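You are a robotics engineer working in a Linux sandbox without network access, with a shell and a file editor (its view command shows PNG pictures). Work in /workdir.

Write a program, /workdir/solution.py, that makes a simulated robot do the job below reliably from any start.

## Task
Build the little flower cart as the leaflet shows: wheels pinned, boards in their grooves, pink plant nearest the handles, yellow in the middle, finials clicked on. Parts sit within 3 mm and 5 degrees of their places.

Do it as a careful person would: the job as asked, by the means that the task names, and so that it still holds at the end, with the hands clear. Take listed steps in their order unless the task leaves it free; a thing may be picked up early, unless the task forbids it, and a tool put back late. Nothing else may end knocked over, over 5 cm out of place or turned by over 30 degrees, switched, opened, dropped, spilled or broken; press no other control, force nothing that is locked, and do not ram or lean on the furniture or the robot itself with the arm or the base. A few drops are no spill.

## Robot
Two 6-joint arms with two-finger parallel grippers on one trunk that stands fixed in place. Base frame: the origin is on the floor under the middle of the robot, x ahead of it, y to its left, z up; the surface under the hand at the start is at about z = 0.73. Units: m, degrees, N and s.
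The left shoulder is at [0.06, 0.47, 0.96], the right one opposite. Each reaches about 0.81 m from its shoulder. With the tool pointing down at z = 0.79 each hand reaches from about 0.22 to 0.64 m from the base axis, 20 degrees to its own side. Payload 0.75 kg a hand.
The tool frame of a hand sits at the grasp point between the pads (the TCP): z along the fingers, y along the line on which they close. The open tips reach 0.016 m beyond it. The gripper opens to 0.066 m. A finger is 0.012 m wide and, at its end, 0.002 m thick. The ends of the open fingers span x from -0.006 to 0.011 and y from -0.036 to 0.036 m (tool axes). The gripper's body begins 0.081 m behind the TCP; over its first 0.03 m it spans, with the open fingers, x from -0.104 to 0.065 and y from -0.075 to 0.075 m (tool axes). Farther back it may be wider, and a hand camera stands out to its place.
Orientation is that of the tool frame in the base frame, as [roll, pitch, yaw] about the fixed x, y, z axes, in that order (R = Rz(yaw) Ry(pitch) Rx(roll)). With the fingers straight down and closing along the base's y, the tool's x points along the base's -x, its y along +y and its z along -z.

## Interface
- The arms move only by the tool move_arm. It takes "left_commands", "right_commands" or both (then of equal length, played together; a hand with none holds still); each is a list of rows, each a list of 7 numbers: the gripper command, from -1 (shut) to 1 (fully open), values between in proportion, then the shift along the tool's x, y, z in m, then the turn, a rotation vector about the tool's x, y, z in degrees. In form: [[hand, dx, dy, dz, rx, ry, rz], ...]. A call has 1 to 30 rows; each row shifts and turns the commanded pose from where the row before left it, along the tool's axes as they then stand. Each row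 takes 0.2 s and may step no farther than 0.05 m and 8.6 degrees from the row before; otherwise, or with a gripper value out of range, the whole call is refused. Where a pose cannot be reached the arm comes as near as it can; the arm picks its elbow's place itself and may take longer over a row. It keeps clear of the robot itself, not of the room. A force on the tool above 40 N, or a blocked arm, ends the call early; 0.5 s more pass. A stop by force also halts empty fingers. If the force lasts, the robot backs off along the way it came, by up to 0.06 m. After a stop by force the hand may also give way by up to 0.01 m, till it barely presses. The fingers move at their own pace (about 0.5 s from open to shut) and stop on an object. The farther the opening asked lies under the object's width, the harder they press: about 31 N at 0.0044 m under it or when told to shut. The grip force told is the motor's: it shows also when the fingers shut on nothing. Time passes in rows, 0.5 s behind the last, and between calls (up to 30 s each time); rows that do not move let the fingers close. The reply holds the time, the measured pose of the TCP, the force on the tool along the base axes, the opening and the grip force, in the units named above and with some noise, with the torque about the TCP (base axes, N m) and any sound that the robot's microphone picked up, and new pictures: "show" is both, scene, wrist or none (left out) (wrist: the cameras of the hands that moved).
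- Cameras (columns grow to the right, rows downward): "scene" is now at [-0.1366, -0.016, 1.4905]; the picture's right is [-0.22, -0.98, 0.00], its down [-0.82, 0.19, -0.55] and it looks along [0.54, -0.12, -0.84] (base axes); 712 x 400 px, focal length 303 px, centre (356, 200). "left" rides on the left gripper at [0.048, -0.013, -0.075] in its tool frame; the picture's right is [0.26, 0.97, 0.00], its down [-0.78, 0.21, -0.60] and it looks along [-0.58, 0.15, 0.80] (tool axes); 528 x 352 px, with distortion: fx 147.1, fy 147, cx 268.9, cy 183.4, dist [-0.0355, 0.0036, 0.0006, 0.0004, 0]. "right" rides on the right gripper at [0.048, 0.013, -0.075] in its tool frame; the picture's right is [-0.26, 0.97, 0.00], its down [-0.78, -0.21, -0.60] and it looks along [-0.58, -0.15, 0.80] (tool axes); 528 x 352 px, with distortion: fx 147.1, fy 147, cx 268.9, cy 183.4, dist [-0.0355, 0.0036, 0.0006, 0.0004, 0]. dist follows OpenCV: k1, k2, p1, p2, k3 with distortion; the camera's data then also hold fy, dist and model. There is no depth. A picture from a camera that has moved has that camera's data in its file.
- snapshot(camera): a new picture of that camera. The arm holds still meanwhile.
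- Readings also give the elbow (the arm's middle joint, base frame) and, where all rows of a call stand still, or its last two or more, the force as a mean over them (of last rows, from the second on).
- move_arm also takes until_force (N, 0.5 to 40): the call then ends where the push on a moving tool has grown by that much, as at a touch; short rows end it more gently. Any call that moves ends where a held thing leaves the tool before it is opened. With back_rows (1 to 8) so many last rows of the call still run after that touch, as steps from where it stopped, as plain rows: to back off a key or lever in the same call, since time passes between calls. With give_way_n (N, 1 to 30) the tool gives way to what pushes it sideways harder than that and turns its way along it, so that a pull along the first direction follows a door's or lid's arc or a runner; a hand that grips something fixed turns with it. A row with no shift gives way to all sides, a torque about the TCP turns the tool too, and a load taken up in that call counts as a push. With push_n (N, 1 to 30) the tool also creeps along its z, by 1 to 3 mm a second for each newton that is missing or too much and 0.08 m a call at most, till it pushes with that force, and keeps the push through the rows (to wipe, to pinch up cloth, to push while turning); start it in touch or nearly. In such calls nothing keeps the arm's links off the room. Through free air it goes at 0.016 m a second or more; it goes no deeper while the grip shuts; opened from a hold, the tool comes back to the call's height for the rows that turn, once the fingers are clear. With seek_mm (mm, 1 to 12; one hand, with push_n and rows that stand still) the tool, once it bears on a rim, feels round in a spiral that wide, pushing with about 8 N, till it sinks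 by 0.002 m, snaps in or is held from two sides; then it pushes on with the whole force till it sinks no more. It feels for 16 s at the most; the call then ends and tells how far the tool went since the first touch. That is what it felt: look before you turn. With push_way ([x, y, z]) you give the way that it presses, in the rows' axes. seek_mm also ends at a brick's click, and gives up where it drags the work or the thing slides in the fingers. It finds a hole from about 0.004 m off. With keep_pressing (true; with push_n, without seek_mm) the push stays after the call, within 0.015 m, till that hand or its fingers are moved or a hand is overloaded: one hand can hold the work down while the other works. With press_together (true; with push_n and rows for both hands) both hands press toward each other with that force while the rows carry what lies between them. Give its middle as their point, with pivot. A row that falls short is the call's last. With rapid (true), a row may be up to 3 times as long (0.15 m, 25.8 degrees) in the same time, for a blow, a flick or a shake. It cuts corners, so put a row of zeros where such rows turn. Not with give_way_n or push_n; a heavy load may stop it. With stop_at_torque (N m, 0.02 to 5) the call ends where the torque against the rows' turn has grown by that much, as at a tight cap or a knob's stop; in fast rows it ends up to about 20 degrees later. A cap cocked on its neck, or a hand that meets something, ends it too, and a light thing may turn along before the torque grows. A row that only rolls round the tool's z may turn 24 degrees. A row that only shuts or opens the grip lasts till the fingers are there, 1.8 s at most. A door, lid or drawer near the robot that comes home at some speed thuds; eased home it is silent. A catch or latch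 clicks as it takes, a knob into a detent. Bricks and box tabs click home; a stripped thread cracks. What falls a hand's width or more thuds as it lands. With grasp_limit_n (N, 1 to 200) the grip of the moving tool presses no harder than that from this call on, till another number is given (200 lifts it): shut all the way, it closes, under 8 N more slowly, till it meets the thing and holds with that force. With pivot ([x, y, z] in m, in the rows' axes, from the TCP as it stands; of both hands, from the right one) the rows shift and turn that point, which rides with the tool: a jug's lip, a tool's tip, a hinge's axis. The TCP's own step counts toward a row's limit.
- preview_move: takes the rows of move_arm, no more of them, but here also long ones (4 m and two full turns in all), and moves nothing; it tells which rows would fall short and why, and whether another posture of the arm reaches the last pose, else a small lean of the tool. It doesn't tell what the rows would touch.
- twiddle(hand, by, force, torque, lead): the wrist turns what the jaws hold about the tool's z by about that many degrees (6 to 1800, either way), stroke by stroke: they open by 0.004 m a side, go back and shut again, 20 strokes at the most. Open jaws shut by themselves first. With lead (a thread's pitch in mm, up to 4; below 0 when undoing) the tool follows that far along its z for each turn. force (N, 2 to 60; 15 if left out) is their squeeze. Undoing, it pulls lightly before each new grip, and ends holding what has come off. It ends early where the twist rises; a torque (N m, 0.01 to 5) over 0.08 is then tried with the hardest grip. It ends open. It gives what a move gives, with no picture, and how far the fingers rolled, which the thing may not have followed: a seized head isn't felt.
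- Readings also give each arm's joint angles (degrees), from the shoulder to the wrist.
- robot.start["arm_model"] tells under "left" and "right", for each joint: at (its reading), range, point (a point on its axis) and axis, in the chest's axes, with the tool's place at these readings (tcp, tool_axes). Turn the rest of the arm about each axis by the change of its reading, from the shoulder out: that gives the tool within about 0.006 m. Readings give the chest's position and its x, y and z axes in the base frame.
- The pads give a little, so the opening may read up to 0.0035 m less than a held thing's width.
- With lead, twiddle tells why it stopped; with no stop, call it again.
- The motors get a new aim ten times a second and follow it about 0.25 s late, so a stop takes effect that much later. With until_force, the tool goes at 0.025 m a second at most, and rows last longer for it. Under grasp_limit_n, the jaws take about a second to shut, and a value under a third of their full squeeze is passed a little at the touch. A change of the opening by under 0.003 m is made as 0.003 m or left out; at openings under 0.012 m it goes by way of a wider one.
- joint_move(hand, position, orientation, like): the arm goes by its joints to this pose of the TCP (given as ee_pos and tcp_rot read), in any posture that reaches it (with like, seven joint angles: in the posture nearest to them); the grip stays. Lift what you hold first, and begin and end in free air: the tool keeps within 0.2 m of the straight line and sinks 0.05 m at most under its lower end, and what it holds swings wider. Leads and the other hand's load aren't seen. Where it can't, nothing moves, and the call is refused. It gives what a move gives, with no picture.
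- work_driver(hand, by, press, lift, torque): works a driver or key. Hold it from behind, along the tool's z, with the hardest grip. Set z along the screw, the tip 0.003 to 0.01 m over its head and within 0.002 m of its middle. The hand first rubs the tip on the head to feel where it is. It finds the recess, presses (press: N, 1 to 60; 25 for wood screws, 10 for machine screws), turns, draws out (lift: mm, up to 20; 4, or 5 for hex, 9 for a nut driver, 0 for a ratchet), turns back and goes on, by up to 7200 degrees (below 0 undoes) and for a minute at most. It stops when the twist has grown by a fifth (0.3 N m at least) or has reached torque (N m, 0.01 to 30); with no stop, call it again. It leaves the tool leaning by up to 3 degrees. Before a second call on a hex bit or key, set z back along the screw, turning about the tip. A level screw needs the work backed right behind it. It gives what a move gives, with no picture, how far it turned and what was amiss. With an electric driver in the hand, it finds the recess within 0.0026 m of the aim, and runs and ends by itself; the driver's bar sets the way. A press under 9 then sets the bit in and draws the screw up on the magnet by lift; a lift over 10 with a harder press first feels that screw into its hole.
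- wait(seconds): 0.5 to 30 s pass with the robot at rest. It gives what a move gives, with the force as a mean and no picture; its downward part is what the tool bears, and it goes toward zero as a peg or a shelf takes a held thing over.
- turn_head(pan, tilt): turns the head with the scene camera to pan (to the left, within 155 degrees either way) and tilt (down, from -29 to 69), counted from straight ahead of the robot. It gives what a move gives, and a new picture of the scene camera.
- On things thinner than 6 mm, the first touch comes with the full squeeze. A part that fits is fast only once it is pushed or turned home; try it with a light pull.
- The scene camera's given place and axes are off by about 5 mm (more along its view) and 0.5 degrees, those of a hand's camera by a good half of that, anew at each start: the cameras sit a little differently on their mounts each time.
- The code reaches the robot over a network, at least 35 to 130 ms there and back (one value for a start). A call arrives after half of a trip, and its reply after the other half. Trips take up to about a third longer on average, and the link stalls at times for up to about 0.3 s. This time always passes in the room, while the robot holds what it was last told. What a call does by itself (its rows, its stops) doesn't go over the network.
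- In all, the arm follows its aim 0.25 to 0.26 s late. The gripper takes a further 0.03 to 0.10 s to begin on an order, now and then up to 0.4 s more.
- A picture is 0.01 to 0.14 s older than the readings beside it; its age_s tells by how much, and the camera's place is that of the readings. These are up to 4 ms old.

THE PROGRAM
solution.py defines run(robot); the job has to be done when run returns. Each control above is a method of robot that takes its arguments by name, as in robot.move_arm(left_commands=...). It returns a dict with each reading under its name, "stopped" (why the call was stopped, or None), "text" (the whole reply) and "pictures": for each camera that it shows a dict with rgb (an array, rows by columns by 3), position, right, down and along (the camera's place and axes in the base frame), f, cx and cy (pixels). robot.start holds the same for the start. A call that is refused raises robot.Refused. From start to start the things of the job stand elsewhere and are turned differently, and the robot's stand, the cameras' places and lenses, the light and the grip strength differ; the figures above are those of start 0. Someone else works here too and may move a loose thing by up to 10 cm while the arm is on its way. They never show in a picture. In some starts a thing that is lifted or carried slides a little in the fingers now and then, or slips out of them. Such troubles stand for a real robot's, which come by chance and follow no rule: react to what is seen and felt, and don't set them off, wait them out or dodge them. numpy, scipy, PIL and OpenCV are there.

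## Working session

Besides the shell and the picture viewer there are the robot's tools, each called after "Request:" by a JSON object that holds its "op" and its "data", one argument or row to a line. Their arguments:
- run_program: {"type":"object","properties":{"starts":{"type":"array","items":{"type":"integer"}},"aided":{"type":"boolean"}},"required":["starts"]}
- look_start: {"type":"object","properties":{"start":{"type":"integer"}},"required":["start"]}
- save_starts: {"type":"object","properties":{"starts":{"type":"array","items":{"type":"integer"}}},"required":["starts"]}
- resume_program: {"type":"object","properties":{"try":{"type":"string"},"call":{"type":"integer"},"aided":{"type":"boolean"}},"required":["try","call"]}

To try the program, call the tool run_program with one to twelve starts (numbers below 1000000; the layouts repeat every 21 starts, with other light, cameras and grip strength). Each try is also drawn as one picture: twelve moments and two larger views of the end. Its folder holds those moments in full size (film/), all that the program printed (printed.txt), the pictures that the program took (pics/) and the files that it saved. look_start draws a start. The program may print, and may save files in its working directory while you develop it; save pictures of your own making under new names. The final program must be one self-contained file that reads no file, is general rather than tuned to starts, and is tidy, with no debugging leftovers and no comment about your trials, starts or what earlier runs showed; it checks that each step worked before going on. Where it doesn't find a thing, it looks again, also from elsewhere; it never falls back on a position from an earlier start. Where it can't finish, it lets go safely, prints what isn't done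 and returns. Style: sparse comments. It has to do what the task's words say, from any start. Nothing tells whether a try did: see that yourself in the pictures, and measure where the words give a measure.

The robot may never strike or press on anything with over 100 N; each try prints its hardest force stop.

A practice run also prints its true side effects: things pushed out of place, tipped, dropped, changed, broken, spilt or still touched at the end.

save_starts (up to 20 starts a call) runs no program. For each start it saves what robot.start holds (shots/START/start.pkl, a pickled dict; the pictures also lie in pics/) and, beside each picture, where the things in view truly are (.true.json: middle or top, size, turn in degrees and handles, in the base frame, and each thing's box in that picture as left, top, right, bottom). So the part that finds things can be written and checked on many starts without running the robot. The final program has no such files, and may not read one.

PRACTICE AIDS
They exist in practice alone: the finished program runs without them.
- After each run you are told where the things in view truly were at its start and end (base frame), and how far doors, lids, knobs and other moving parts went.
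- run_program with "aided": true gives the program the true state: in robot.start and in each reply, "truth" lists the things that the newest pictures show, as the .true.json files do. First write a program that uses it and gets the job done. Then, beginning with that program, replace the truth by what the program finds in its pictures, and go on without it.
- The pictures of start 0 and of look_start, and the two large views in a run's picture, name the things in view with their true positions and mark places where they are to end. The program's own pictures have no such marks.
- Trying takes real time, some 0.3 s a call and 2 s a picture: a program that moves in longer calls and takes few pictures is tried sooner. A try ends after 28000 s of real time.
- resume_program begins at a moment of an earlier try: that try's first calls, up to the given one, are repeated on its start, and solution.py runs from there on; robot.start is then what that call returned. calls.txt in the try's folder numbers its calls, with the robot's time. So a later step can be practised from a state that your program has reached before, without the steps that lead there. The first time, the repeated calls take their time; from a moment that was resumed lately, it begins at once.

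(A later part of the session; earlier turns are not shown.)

View /workdir/pics/m0.png

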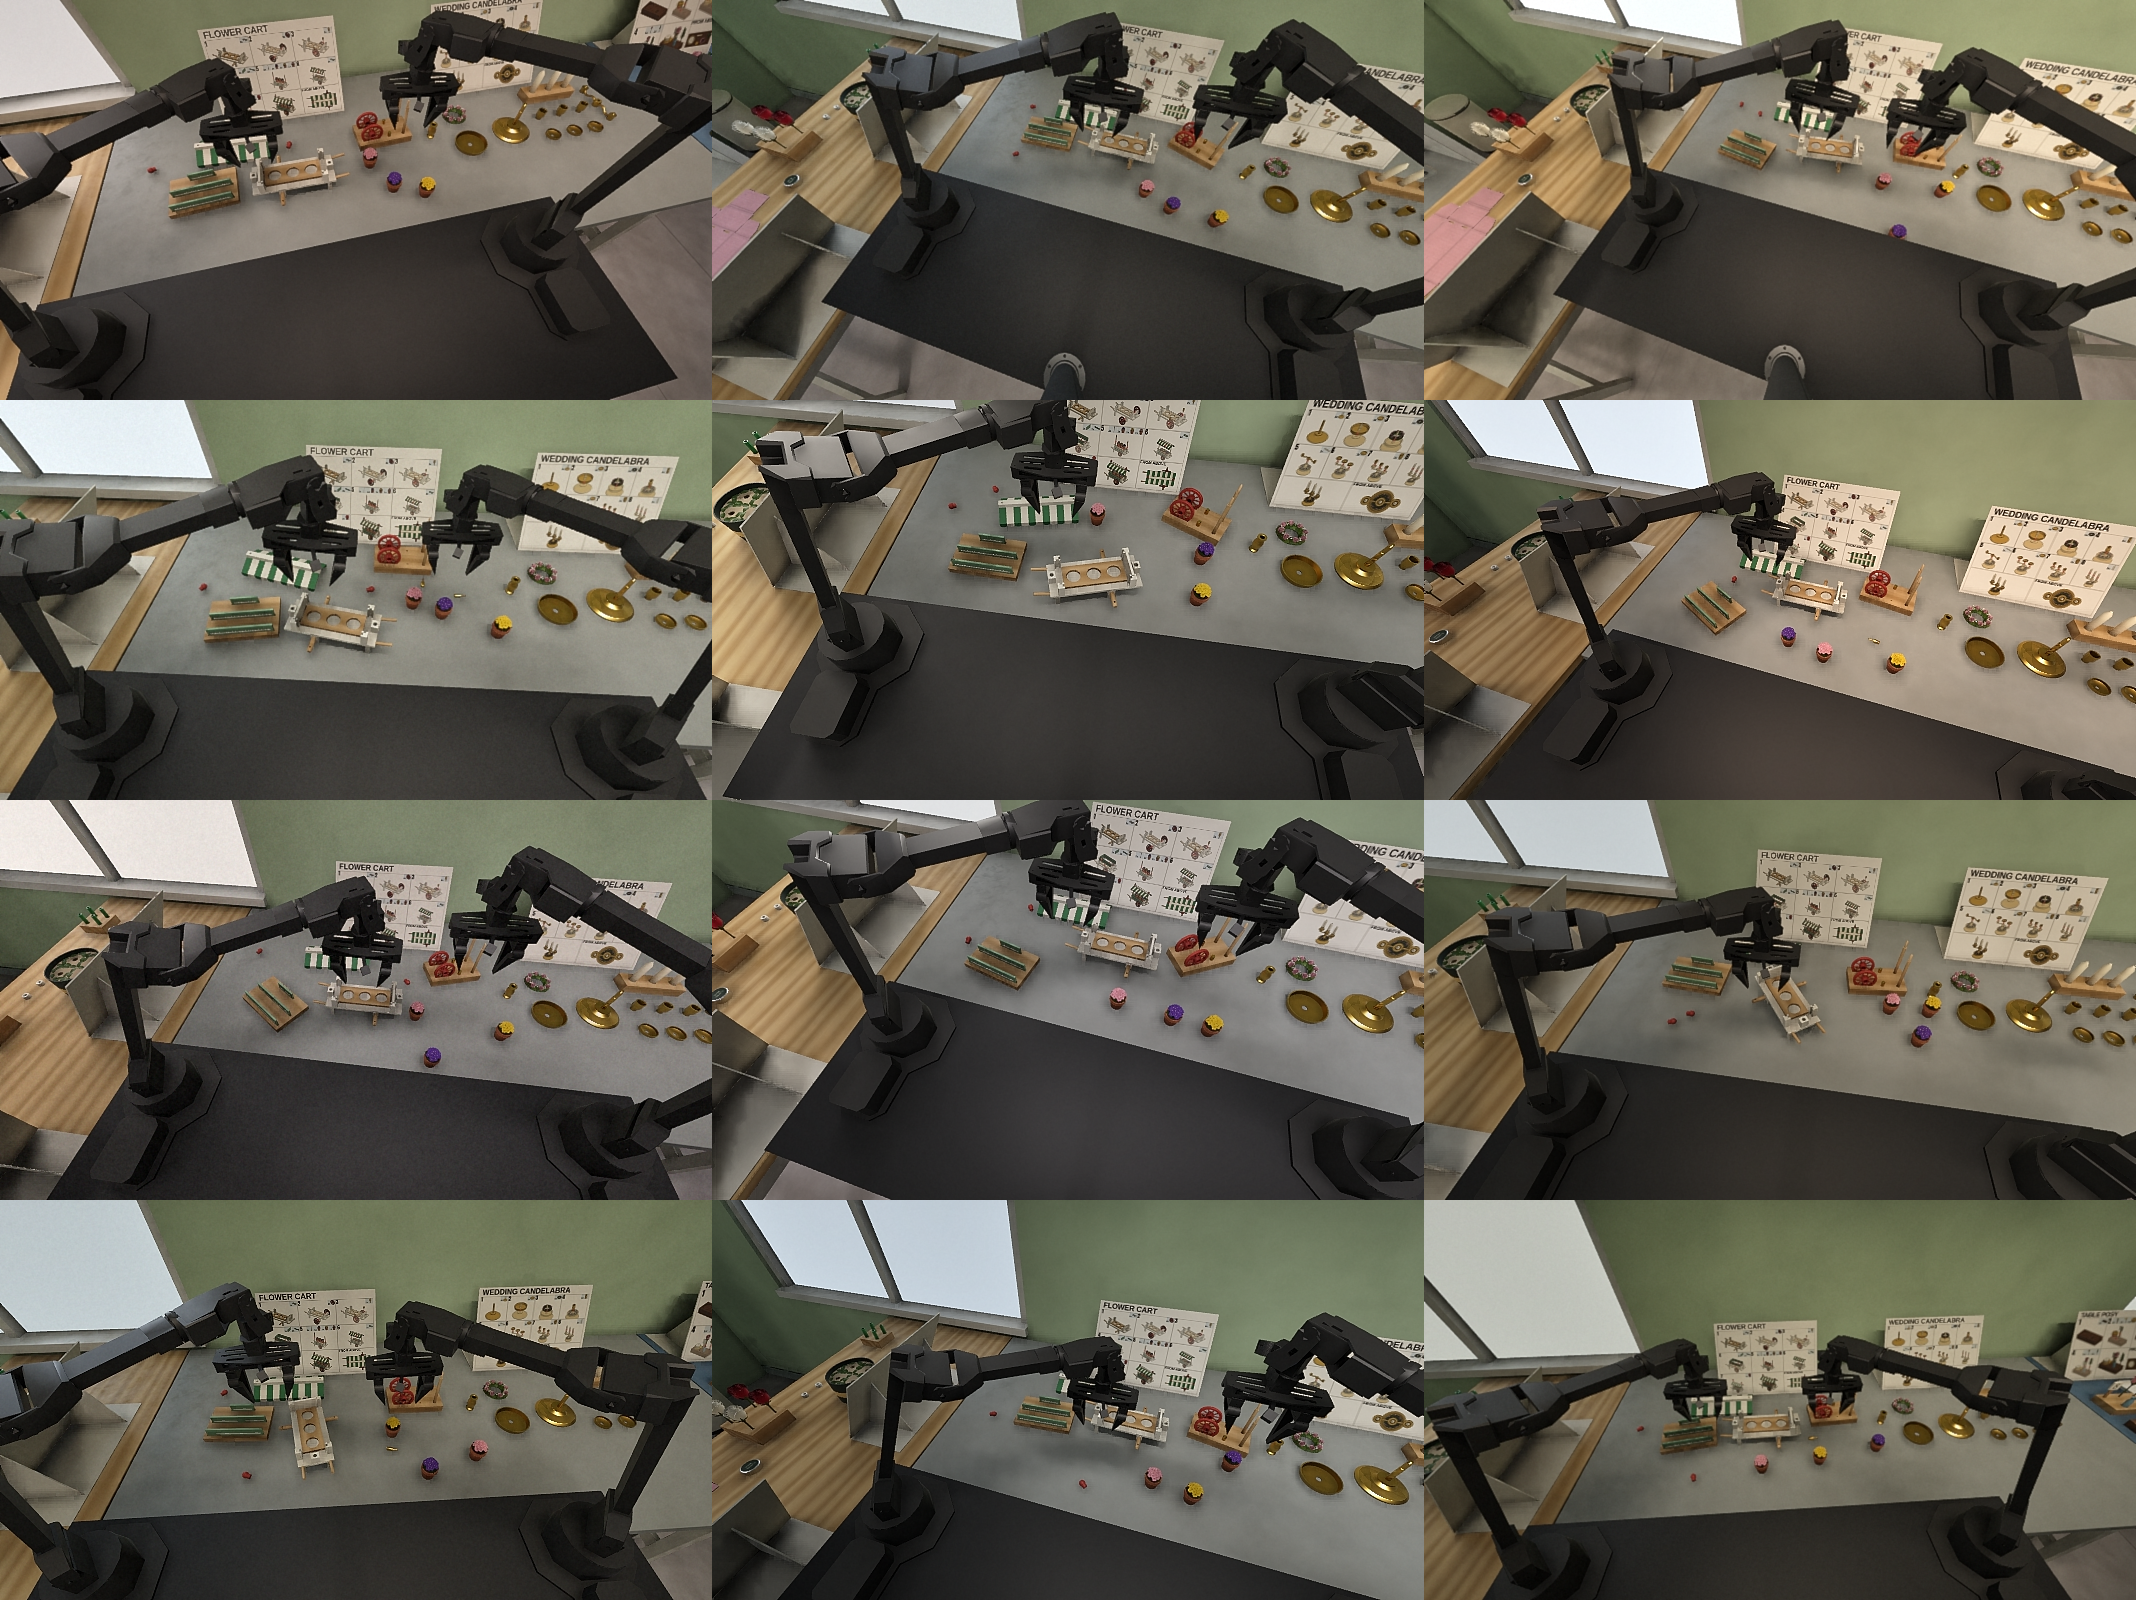

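```bash
cd /workdir; grep -E 'chassis' layouts.txt; grep -E 'linch' layouts.txt;  grep -E 'finial' layouts.txt; grep canopy layouts.txt | grep striped; python3 -c "
import json,numpy as np
c=json.load(open('shots/0/pics/000_scene.json'))
def ray(u,v): return np.array(c['along'])+np.array(c['right'])*(u-c['cx'])/c['f']+np.array(c['down'])*(v-c['cy'])/c['f']
p=np.array(c['position'])
for u,v in [(343,112),(210,128)]:
    r=ray(u,v); print(p+r*(0.73-p[2])/r[2])
for u,v in [(196,29),(333,16)]:
    r=ray(u,v); print(p+r*(0.95-p[2])/r[2])
"
```

```text
   cart chassis [0.443, 0.021, 0.777] [0.28, 0.184, 0.094] 89.0 0 {}
   cart chassis [0.512, 0.028, 0.777] [0.28, 0.184, 0.094] -90.0 0 {}
   cart chassis [0.48, 0.059, 0.777] [0.28, 0.184, 0.094] -83.0 0 {}
   cart chassis [0.363, 0.062, 0.777] [0.28, 0.184, 0.094] 80.0 0 {}
   cart chassis [0.34, 0.04, 0.777] [0.28, 0.184, 0.094] -73.0 0 {}
   cart chassis [0.515, 0.126, 0.777] [0.28, 0.184, 0.094] -90.0 0 {}
   cart chassis [0.434, 0.073, 0.777] [0.28, 0.184, 0.094] -90.0 0 {}
   cart chassis [0.503, 0.069, 0.777] [0.28, 0.184, 0.094] -91.0 0 {}
   cart chassis [0.453, 0.061, 0.777] [0.28, 0.184, 0.094] 34.0 0 {}
   cart chassis [0.419, 0.096, 0.777] [0.28, 0.184, 0.094] 11.0 0 {}
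   cart chassis [0.554, 0.035, 0.777] [0.28, 0.184, 0.094] -92.0 0 {}
   cart chassis [0.509, 0.03, 0.777] [0.28, 0.184, 0.094] -89.0 0 {}
   cart chassis [0.523, 0.073, 0.777] [0.28, 0.184, 0.094] 10.0 0 {}
   cart chassis [0.507, 0.027, 0.777] [0.28, 0.184, 0.094] -93.0 0 {}
   cart chassis [0.515, 0.026, 0.777] [0.28, 0.184, 0.094] -90.0 0 {}
   cart chassis [0.513, 0.015, 0.777] [0.28, 0.184, 0.094] -91.0 0 {}
   cart chassis [0.362, -0.071, 0.777] [0.28, 0.184, 0.094] -80.0 0 {}
   cart chassis [0.515, 0.026, 0.777] [0.28, 0.184, 0.094] -90.0 0 {}
   cart chassis [0.394, 0.005, 0.777] [0.28, 0.184, 0.094] -96.0 0 {}
   cart chassis [0.411, 0.082, 0.777] [0.28, 0.184, 0.094] 33.0 0 {}
   linch pin [0.515, -0.28, 0.736] [0.012, 0.012, 0.035] -179.0 90 {}
   linch pin [0.563, -0.173, 0.736] [0.012, 0.012, 0.035] -98.0 90 {}
   linch pin [0.422, -0.125, 0.736] [0.012, 0.012, 0.035] -10.0 90 {}
   linch pin [0.389, -0.145, 0.736] [0.012, 0.012, 0.035] 168.0 90 {}
   linch pin [0.478, -0.161, 0.736] [0.012, 0.012, 0.035] -179.0 90 {}
   linch pin [0.622, -0.262, 0.756] [0.012, 0.012, 0.035] -87.0 0 {}
   linch pin [0.535, -0.178, 0.756] [0.012, 0.012, 0.035] -123.0 0 {}
   linch pin [0.479, -0.224, 0.736] [0.012, 0.012, 0.035] 42.0 90 {}
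   linch pin [0.388, -0.18, 0.736] [0.012, 0.012, 0.035] -177.0 90 {}
   linch pin [0.518, -0.261, 0.756] [0.012, 0.012, 0.035] -84.0 0 {}
   linch pin [0.534, -0.293, 0.756] [0.012, 0.012, 0.035] -81.0 0 {}
   linch pin [0.693, -0.229, 0.736] [0.012, 0.012, 0.035] -158.0 90 {}
   ball finial [0.597, 0.479, 0.739] [0.018, 0.018, 0.024] -61.0 81 {}
   ball finial [0.607, 0.045, 0.739] [0.018, 0.018, 0.024] 159.0 81 {}
   ball finial [0.388, 0.384, 0.739] [0.018, 0.018, 0.024] 123.0 81 {}
   ball finial [0.506, 0.491, 0.739] [0.018, 0.018, 0.024] 143.0 81 {}
   ball finial [0.523, -0.013, 0.739] [0.018, 0.018, 0.024] 106.0 81 {}
   ball finial [0.576, 0.495, 0.739] [0.018, 0.018, 0.024] -61.0 81 {}
   ball finial [0.671, 0.378, 0.739] [0.018, 0.018, 0.024] 37.0 81 {}
   ball finial [0.763, 0.444, 0.739] [0.018, 0.018, 0.024] 165.0 81 {}
   ball finial [0.559, -0.089, 0.739] [0.018, 0.018, 0.024] 37.0 81 {}
   ball finial [0.438, 0.532, 0.739] [0.018, 0.018, 0.024] -175.0 81 {}
   ball finial [0.64, 0.389, 0.739] [0.018, 0.018, 0.024] -147.0 81 {}
   ball finial [0.367, 0.395, 0.739] [0.018, 0.018, 0.024] 101.0 81 {}
   ball finial [0.403, 0.351, 0.739] [0.018, 0.018, 0.024] 92.0 81 {}
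   ball finial [0.325, 0.277, 0.739] [0.018, 0.018, 0.024] -113.0 81 {}
   ball finial [0.66, 0.417, 0.739] [0.018, 0.018, 0.024] 133.0 81 {}
   ball finial [0.313, 0.11, 0.739] [0.018, 0.018, 0.024] -128.0 81 {}
   ball finial [0.492, 0.482, 0.739] [0.018, 0.018, 0.024] 101.0 81 {}
   ball finial [0.343, 0.25, 0.739] [0.018, 0.018, 0.024] -165.0 81 {}
   ball finial [0.299, 0.383, 0.739] [0.018, 0.018, 0.024] -133.0 81 {}
   ball finial [0.383, 0.114, 0.739] [0.018, 0.018, 0.024] -83.0 81 {}
   ball finial [0.321, 0.089, 0.739] [0.018, 0.018, 0.024] 133.0 81 {}
   ball finial [0.639, 0.515, 0.739] [0.018, 0.018, 0.024] -143.0 81 {}
   ball finial [0.368, 0.434, 0.739] [0.018, 0.018, 0.024] -96.0 81 {}
   ball finial [0.374, 0.121, 0.739] [0.018, 0.018, 0.024] -113.0 81 {}
   ball finial [0.476, 0.115, 0.739] [0.018, 0.018, 0.024] -64.0 81 {}
   ball finial [0.57, 0.169, 0.739] [0.018, 0.018, 0.024] 18.0 81 {}
   ball finial [0.539, 0.284, 0.739] [0.018, 0.018, 0.024] -127.0 81 {}
   ball finial [0.367, 0.188, 0.739] [0.018, 0.018, 0.024] -161.0 81 {}
   ball finial [0.529, 0.482, 0.739] [0.018, 0.018, 0.024] -98.0 81 {}
   ball finial [0.722, 0.381, 0.739] [0.018, 0.018, 0.024] 152.0 81 {}
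   striped canopy [0.625, 0.213, 0.754] [0.242, 0.11, 0.049] -93.0 0 {}
   striped canopy [0.67, 0.185, 0.754] [0.242, 0.11, 0.049] -90.0 0 {}
   striped canopy [0.67, 0.185, 0.754] [0.242, 0.11, 0.049] -90.0 0 {}
   striped canopy [0.591, 0.26, 0.754] [0.242, 0.11, 0.049] -104.0 0 {}
   striped canopy [0.598, 0.217, 0.754] [0.242, 0.11, 0.049] -78.0 0 {}
   striped canopy [0.67, 0.285, 0.754] [0.242, 0.11, 0.049] -90.0 0 {}
   striped canopy [0.648, 0.175, 0.754] [0.242, 0.11, 0.049] -87.0 0 {}
   striped canopy [0.67, 0.235, 0.754] [0.242, 0.11, 0.049] -90.0 0 {}
   striped canopy [0.712, 0.172, 0.754] [0.242, 0.11, 0.049] -90.0 0 {}
   striped canopy [0.67, 0.185, 0.754] [0.242, 0.11, 0.049] -90.0 0 {}
   striped canopy [0.72, 0.185, 0.754] [0.242, 0.11, 0.049] -90.0 0 {}
   striped canopy [0.67, 0.185, 0.754] [0.242, 0.11, 0.049] -90.0 0 {}
   striped canopy [0.732, 0.336, 0.754] [0.242, 0.11, 0.049] 17.0 0 {}
   striped canopy [0.67, 0.185, 0.754] [0.242, 0.11, 0.049] -90.0 0 {}
   striped canopy [0.67, 0.185, 0.754] [0.242, 0.11, 0.049] -90.0 0 {}
   striped canopy [0.67, 0.185, 0.754] [0.242, 0.11, 0.049] -90.0 0 {}
   striped canopy [0.656, 0.207, 0.754] [0.242, 0.11, 0.049] -89.0 0 {}
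   striped canopy [0.67, 0.185, 0.754] [0.242, 0.11, 0.049] -90.0 0 {}
   striped canopy [0.681, 0.393, 0.754] [0.242, 0.11, 0.049] 73.0 0 {}
   striped canopy [0.67, 0.185, 0.754] [0.242, 0.11, 0.049] -90.0 0 {}
[ 0.74134569 -0.16592451  0.73      ]
[0.7636382  0.31203458 0.73      ]
[1.00501324 0.28068264 0.95      ]
[ 0.98845194 -0.18781305  0.95      ]
```

```bash
mkdir -p /workdir/dev; cd /workdir; cat > dev/base0.py <<'EOF'
import numpy as np, pickle, time
from scipy.spatial.transform import Rotation as Rot
from PIL import Image
def rpy(r): return Rot.from_euler('xyz', r, degrees=True).as_matrix()
def Rz(a): return Rot.from_euler('z', a, degrees=True).as_matrix()
def Ry(a): return Rot.from_euler('y', a, degrees=True).as_matrix()
def Rx(a): return Rot.from_euler('x', a, degrees=True).as_matrix()
DOWN=np.diag([-1.,1,-1])
LOG=[]
class Arm:
    def __init__(s, robot, side):
        s.robot=robot; s.side=side; r=robot.start
        s.p=np.array(r[side+'_ee_pos']); s.R=rpy(r[side+'_tcp_rot']); s.g=1.0; s.last=r
    def rows(s,p,R,step=0.04,turn=7.0):
        p=np.array(p,float)
        rv=Rot.from_matrix(s.R.T@R).as_rotvec()
        n=int(max(1,np.ceil(np.linalg.norm(p-s.p)/step),np.ceil(np.degrees(np.linalg.norm(rv))/turn)))
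        out=[]; d=(p-s.p)/n; dR=Rot.from_rotvec(rv/n).as_matrix()
        for i in range(n):
            out.append([s.g,*(s.R.T@d),*np.degrees(rv/n)]); s.R=s.R@dR; s.p=s.p+d
        return [[float(x) for x in r] for r in out]
    def go(s,p,R,step=0.04,turn=7.0,**kw):
        rows=s.rows(p,R,step,turn)
        for i in range(0,len(rows),30):
            r=s.robot.move_arm(**{s.side+'_commands':rows[i:i+30]},**kw)
        s.last=r
        e=np.array(r[s.side+'_ee_pos'])-s.p
        er=Rot.from_matrix(rpy(r[s.side+'_tcp_rot'])@s.R.T).as_rotvec(degrees=True)
        print(s.side,'cmd',s.p.round(4),'err',(e*1000).round(1),er.round(1),'F',r[s.side+'_ft_force'],'J',r[s.side+'_joint angles'],r['stopped'])
        LOG.append(r)
        return r
    def snap(s):
        r=s.robot.snapshot(camera=s.side); LOG.append(r); return r
EOF
cat dev/base0.py > solution.py; cat >> solution.py <<'EOF'
def run(robot):
    L=Arm(robot,'left'); Rr=Arm(robot,'right')
    r=L.go([0.3,0.55,1.05],DOWN); print(r['text'])
    Rr.go([0.3,-0.55,1.05],DOWN)
    r=robot.turn_head(pan=0,tilt=42); LOG.append(r); print(r['text'])
    r=robot.turn_head(pan=0,tilt=30); LOG.append(r)
    for p,t in [([0.55,0.1,1.05],-20),([0.70,0.2,1.02],-20),([0.68,0.08,1.02],-20),([0.66,-0.0,1.02],-20),([0.66,0.0,0.93],-20),([0.68,0.1,0.93],-20),([0.70,0.2,0.93],-20)]:
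        L.go(p,Ry(t)@DOWN); r=L.snap()
    print(r['text'])
    pickle.dump(LOG,open('log.pkl','wb'))
EOF
```

```text
(no output)
```

Request:
{"op": "run_program", "data": {
  "starts": [0],
  "aided": true
}}

```text
start 0: the program ran to its end; ended at 18 s after 18 calls; force stops 0; side effects: none; picture: runs/003_start0/film.png
truly, at the start (base frame, m): cart chassis middle [0.443, 0.021, 0.777], turned 89.0 degrees; side board middle [0.423, 0.309, 0.755], turned -87.0 degrees; side board middle [0.473, 0.312, 0.755], turned -87.0 degrees; tail board middle [0.522, 0.315, 0.755], turned -87.0 degrees; cart wheel middle [0.552, -0.227, 0.782], turned -88.0 degrees; canopy pole middle [0.557, -0.336, 0.813], turned -88.0 degrees; cart wheel middle [0.612, -0.224, 0.782], turned -88.0 degrees; canopy pole middle [0.617, -0.334, 0.813], turned -88.0 degrees; striped canopy middle [0.625, 0.213, 0.754], turned -93.0 degrees; pink potted plant middle [0.468, -0.198, 0.766], turned -85.0 degrees; yellow potted plant middle [0.321, -0.331, 0.766], turned -66.0 degrees; purple potted plant middle [0.361, -0.244, 0.766], turned 62.0 degrees; ball finial middle [0.597, 0.479, 0.739], turned -61.0 degrees; ball finial middle [0.607, 0.045, 0.739], turned 159.0 degrees; board rack middle [0.473, 0.312, 0.739], turned -87.0 degrees; wheel rack middle [0.584, -0.27, 0.743], turned -88.0 degrees
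truly, at the end (base frame, m): cart chassis middle [0.443, 0.021, 0.777], turned 89.0 degrees; side board middle [0.423, 0.309, 0.755], turned -87.0 degrees; side board middle [0.473, 0.312, 0.755], turned -87.0 degrees; tail board middle [0.522, 0.315, 0.755], turned -87.0 degrees; cart wheel middle [0.552, -0.227, 0.782], turned -88.0 degrees; canopy pole middle [0.557, -0.336, 0.813], turned -88.0 degrees; cart wheel middle [0.612, -0.224, 0.782], turned -88.0 degrees; canopy pole middle [0.617, -0.334, 0.813], turned -88.0 degrees; striped canopy middle [0.625, 0.213, 0.754], turned -93.0 degrees; pink potted plant middle [0.468, -0.198, 0.766], turned -85.0 degrees; yellow potted plant middle [0.321, -0.331, 0.766], turned -66.0 degrees; purple potted plant middle [0.361, -0.244, 0.766], turned 62.0 degrees; ball finial middle [0.597, 0.479, 0.739], turned -61.0 degrees; ball finial middle [0.607, 0.045, 0.739], turned 159.0 degrees; board rack middle [0.473, 0.312, 0.739], turned -87.0 degrees; flower dish middle [0.475, -0.55, 0.738], turned -90.0 degrees
0.02]
left_finger_gap: 0.0661
left_finger_force: 0.0
left_joint angles: [-19.2, -20.4, 0.0, 113.7, 1.0, 87.1, -19.0]
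left_elbow: [0.014, 0.454, 1.262]
right_ee_pos: [0.3354, -0.2487, 1.0252]
right_tcp_rot: [-179.6, -0.6, -179.8]
right_ft_force: [0.4, 0.8, -0.4]
right_wrist_torque: [-0.07, -0.02, -0.02]
right_finger_gap: 0.0661
right_finger_force: 0.1
right_joint angles: [38.8, -0.3, 0.0, 97.1, 0.1, 84.0, 38.6]
right_elbow: [0.105, -0.4338, 1.2601]
left joints allow a turn about the tool's z of: [150.0, -190.0]
chest position: [-0.0003, 0.0, 0.96]
chest axes: [[1.0, 0.0, 0.0], [0.0, 1.0, 0.0], [0.0, 0.0, 1.0]]
head pan, tilt: [-12.8, 56.7]
right cmd [ 0.3  -0.55  1.05] err [-3.9  2.5 -2.7] [ 0.7  0.1 -0. ] F [-4.7, 1.0, -4.3] J [-18.6, -20.7, 0.0, 113.5, 0.6, 87.6, -18.7] None
time: 6.4
left_ee_pos: [0.2973, 0.549, 1.0453]
left_tcp_rot: [-178.8, 0.1, -179.8]
left_ft_force: [-3.9, -1.7, -2.4]
left_wrist_torque: [0.13, -0.15, 0.03]
left_finger_gap: 0.0661
left_finger_force: 0.1
left_joint angles: [-19.3, -20.3, 0.0, 113.5, 1.1, 87.1, -19.2]
left_elbow: [0.0149, 0.4539, 1.262]
right_ee_pos: [0.2963, -0.548, 1.0477]
right_tcp_rot: [179.3, -0.1, -179.9]
right_ft_force: [-3.5, 2.9, -3.8]
right_wrist_torque: [-0.13, -0.13, 0.0]
right_finger_gap: 0.0661
right_finger_force: 0.0
right_joint angles: [-18.8, -20.6, 0.0, 113.4, 0.7, 87.6, -19.0]
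right_elbow: [0.0131, -0.4542, 1.2619]
chest position: [-0.0003, 0.0, 0.96]
chest axes: [[1.0, 0.0, 0.0], [0.0, 1.0, 0.0], [0.0, 0.0, 1.0]]
head pan, tilt: [0.0, 42.1]
left cmd [0.55 0.1  1.05] err [-14.   23.4   0.5] [-0.6  1.2  0.1] F [-4.9, 5.4, -0.9] J [40.0, 49.5, 0.0, 14.9, -11.8, 100.5, 36.4] None
left cmd [0.7  0.2  1.02] err [-155.8  -67.1   28.5] [-0.2  1.3  0.3] F [-3.9, 2.9, 1.1] J [38.7, 50.0, 0.0, 14.3, -11.7, 100.6, 35.4] None
left cmd [0.68 0.08 1.02] err [-136.    50.9   27.9] [-0.3  1.2  0.2] F [-1.6, 1.4, 1.7] J [38.9, 50.9, 0.0, 12.5, -11.7, 101.3, 35.2] None
left cmd [0.66 0.   1.02] err [-118.4  127.4   27.7] [-0.4  1.2 -0. ] F [-1.0, 2.3, 3.5] J [39.3, 51.2, 0.0, 12.0, -11.7, 101.6, 35.4] None
left cmd [0.66 0.   0.93] err [-119.3  125.2   13.4] [0.6 2.5 0.2] F [15.7, -12.8, 0.7] J [39.5, 42.1, 0.0, 49.6, -11.9, 75.4, 41.3] None
left cmd [0.68 0.1  0.93] err [-120.2  125.1   13. ] [0.2 2.3 0.5] F [13.1, -8.0, 0.5] J [29.3, 31.6, 0.0, 68.2, -9.8, 65.2, 32.7] None
left cmd [0.7  0.2  0.93] err [-119.9  122.8   13.4] [-0.2  2.5  0.4] F [14.2, -4.4, -0.6] J [17.7, 27.2, 0.0, 75.4, -6.0, 60.8, 20.3] None
taken
```

```bash
cd /workdir; ls -R runs/003_start0; cat runs/003_start0/calls.txt; head -30 runs/003_start0/printed.txt
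```

```text
runs/003_start0:
calls.txt
film
film.png
log.pkl
pics
printed.txt
solution.py

runs/003_start0/film:
00_0s.png
01_0s.png
02_5s.png
03_5s.png
04_6s.png
05_6s.png
06_8s.png
07_8s.png
08_13s.png
09_13s.png
10_18s.png
11_18s.png

runs/003_start0/pics:
000_left.json
000_left.png
000_right.json
000_right.png
000_scene.json
000_scene.png
004_scene.json
004_scene.png
005_scene.json
005_scene.png
007_left.json
007_left.png
009_left.json
009_left.png
012_left.json
012_left.png
014_left.json
014_left.png
016_left.json
016_left.png
018_left.json
018_left.png
020_left.json
020_left.png
1 3.0 s move_arm
2 5.2 s move_arm
3 6.4 s turn_head
4 7.7 s turn_head
5 11.0 s move_arm
6 11.0 s snapshot
7 11.8 s move_arm
8 11.9 s snapshot
9 12.7 s move_arm
10 12.8 s snapshot
11 13.6 s move_arm
12 13.7 s snapshot
13 15.0 s move_arm
14 15.1 s snapshot
15 16.3 s move_arm
16 16.4 s snapshot
17 17.6 s move_arm
18 17.7 s snapshot
left cmd [0.3  0.55 1.05] err [-3.1 -1.3 -5.2] [-1.1 -0.   0.3] F [-5.6, -1.1, -3.9] J [-19.2, -20.4, 0.0, 113.7, 1.0, 87.1, -19.0] None
time: 3.0
left_ee_pos: [0.2969, 0.5487, 1.0448]
left_tcp_rot: [-178.9, 0.0, -179.7]
left_ft_force: [-5.6, -1.1, -3.9]
left_wrist_torque: [0.16, -0.23, 0.02]
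left_finger_gap: 0.0661
left_finger_force: 0.0
left_joint angles: [-19.2, -20.4, 0.0, 113.7, 1.0, 87.1, -19.0]
left_elbow: [0.014, 0.454, 1.262]
right_ee_pos: [0.3354, -0.2487, 1.0252]
right_tcp_rot: [-179.6, -0.6, -179.8]
right_ft_force: [0.4, 0.8, -0.4]
right_wrist_torque: [-0.07, -0.02, -0.02]
right_finger_gap: 0.0661
right_finger_force: 0.1
right_joint angles: [38.8, -0.3, 0.0, 97.1, 0.1, 84.0, 38.6]
right_elbow: [0.105, -0.4338, 1.2601]
left joints allow a turn about the tool's z of: [150.0, -190.0]
chest position: [-0.0003, 0.0, 0.96]
chest axes: [[1.0, 0.0, 0.0], [0.0, 1.0, 0.0], [0.0, 0.0, 1.0]]
head pan, tilt: [-12.8, 56.7]
right cmd [ 0.3  -0.55  1.05] err [-3.9  2.5 -2.7] [ 0.7  0.1 -0. ] F [-4.7, 1.0, -4.3] J [-18.6, -20.7, 0.0, 113.5, 0.6, 87.6, -18.7] None
time: 6.4
left_ee_pos: [0.2973, 0.549, 1.0453]
left_tcp_rot: [-178.8, 0.1, -179.8]
left_ft_force: [-3.9, -1.7, -2.4]
left_wrist_torque: [0.13, -0.15, 0.03]
left_finger_gap: 0.0661
left_finger_force: 0.1
```

View /workdir/runs/003_start0/film.png

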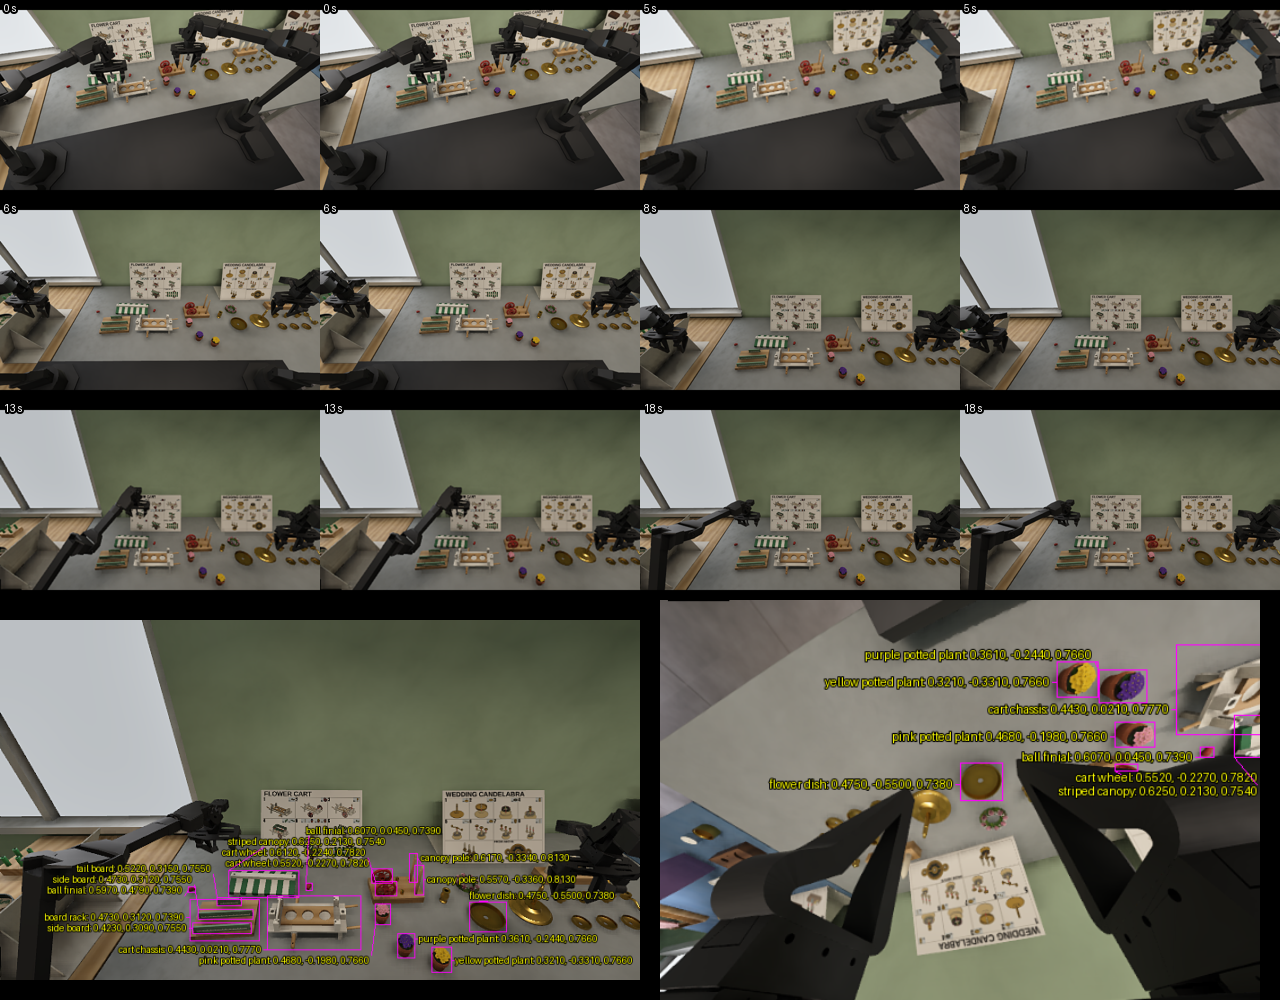

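```bash
cd /workdir; python3 -c "
from PIL import Image
a=Image.open('runs/003_start0/pics/004_scene.png').crop((200,100,520,320)).resize((1600,1100),Image.LANCZOS); a.save('pics/a.png')
a=Image.open('runs/003_start0/pics/016_left.png').rotate(180).resize((1584,1056),Image.LANCZOS); a.save('pics/b.png')
"
```

```text
(no output)
```

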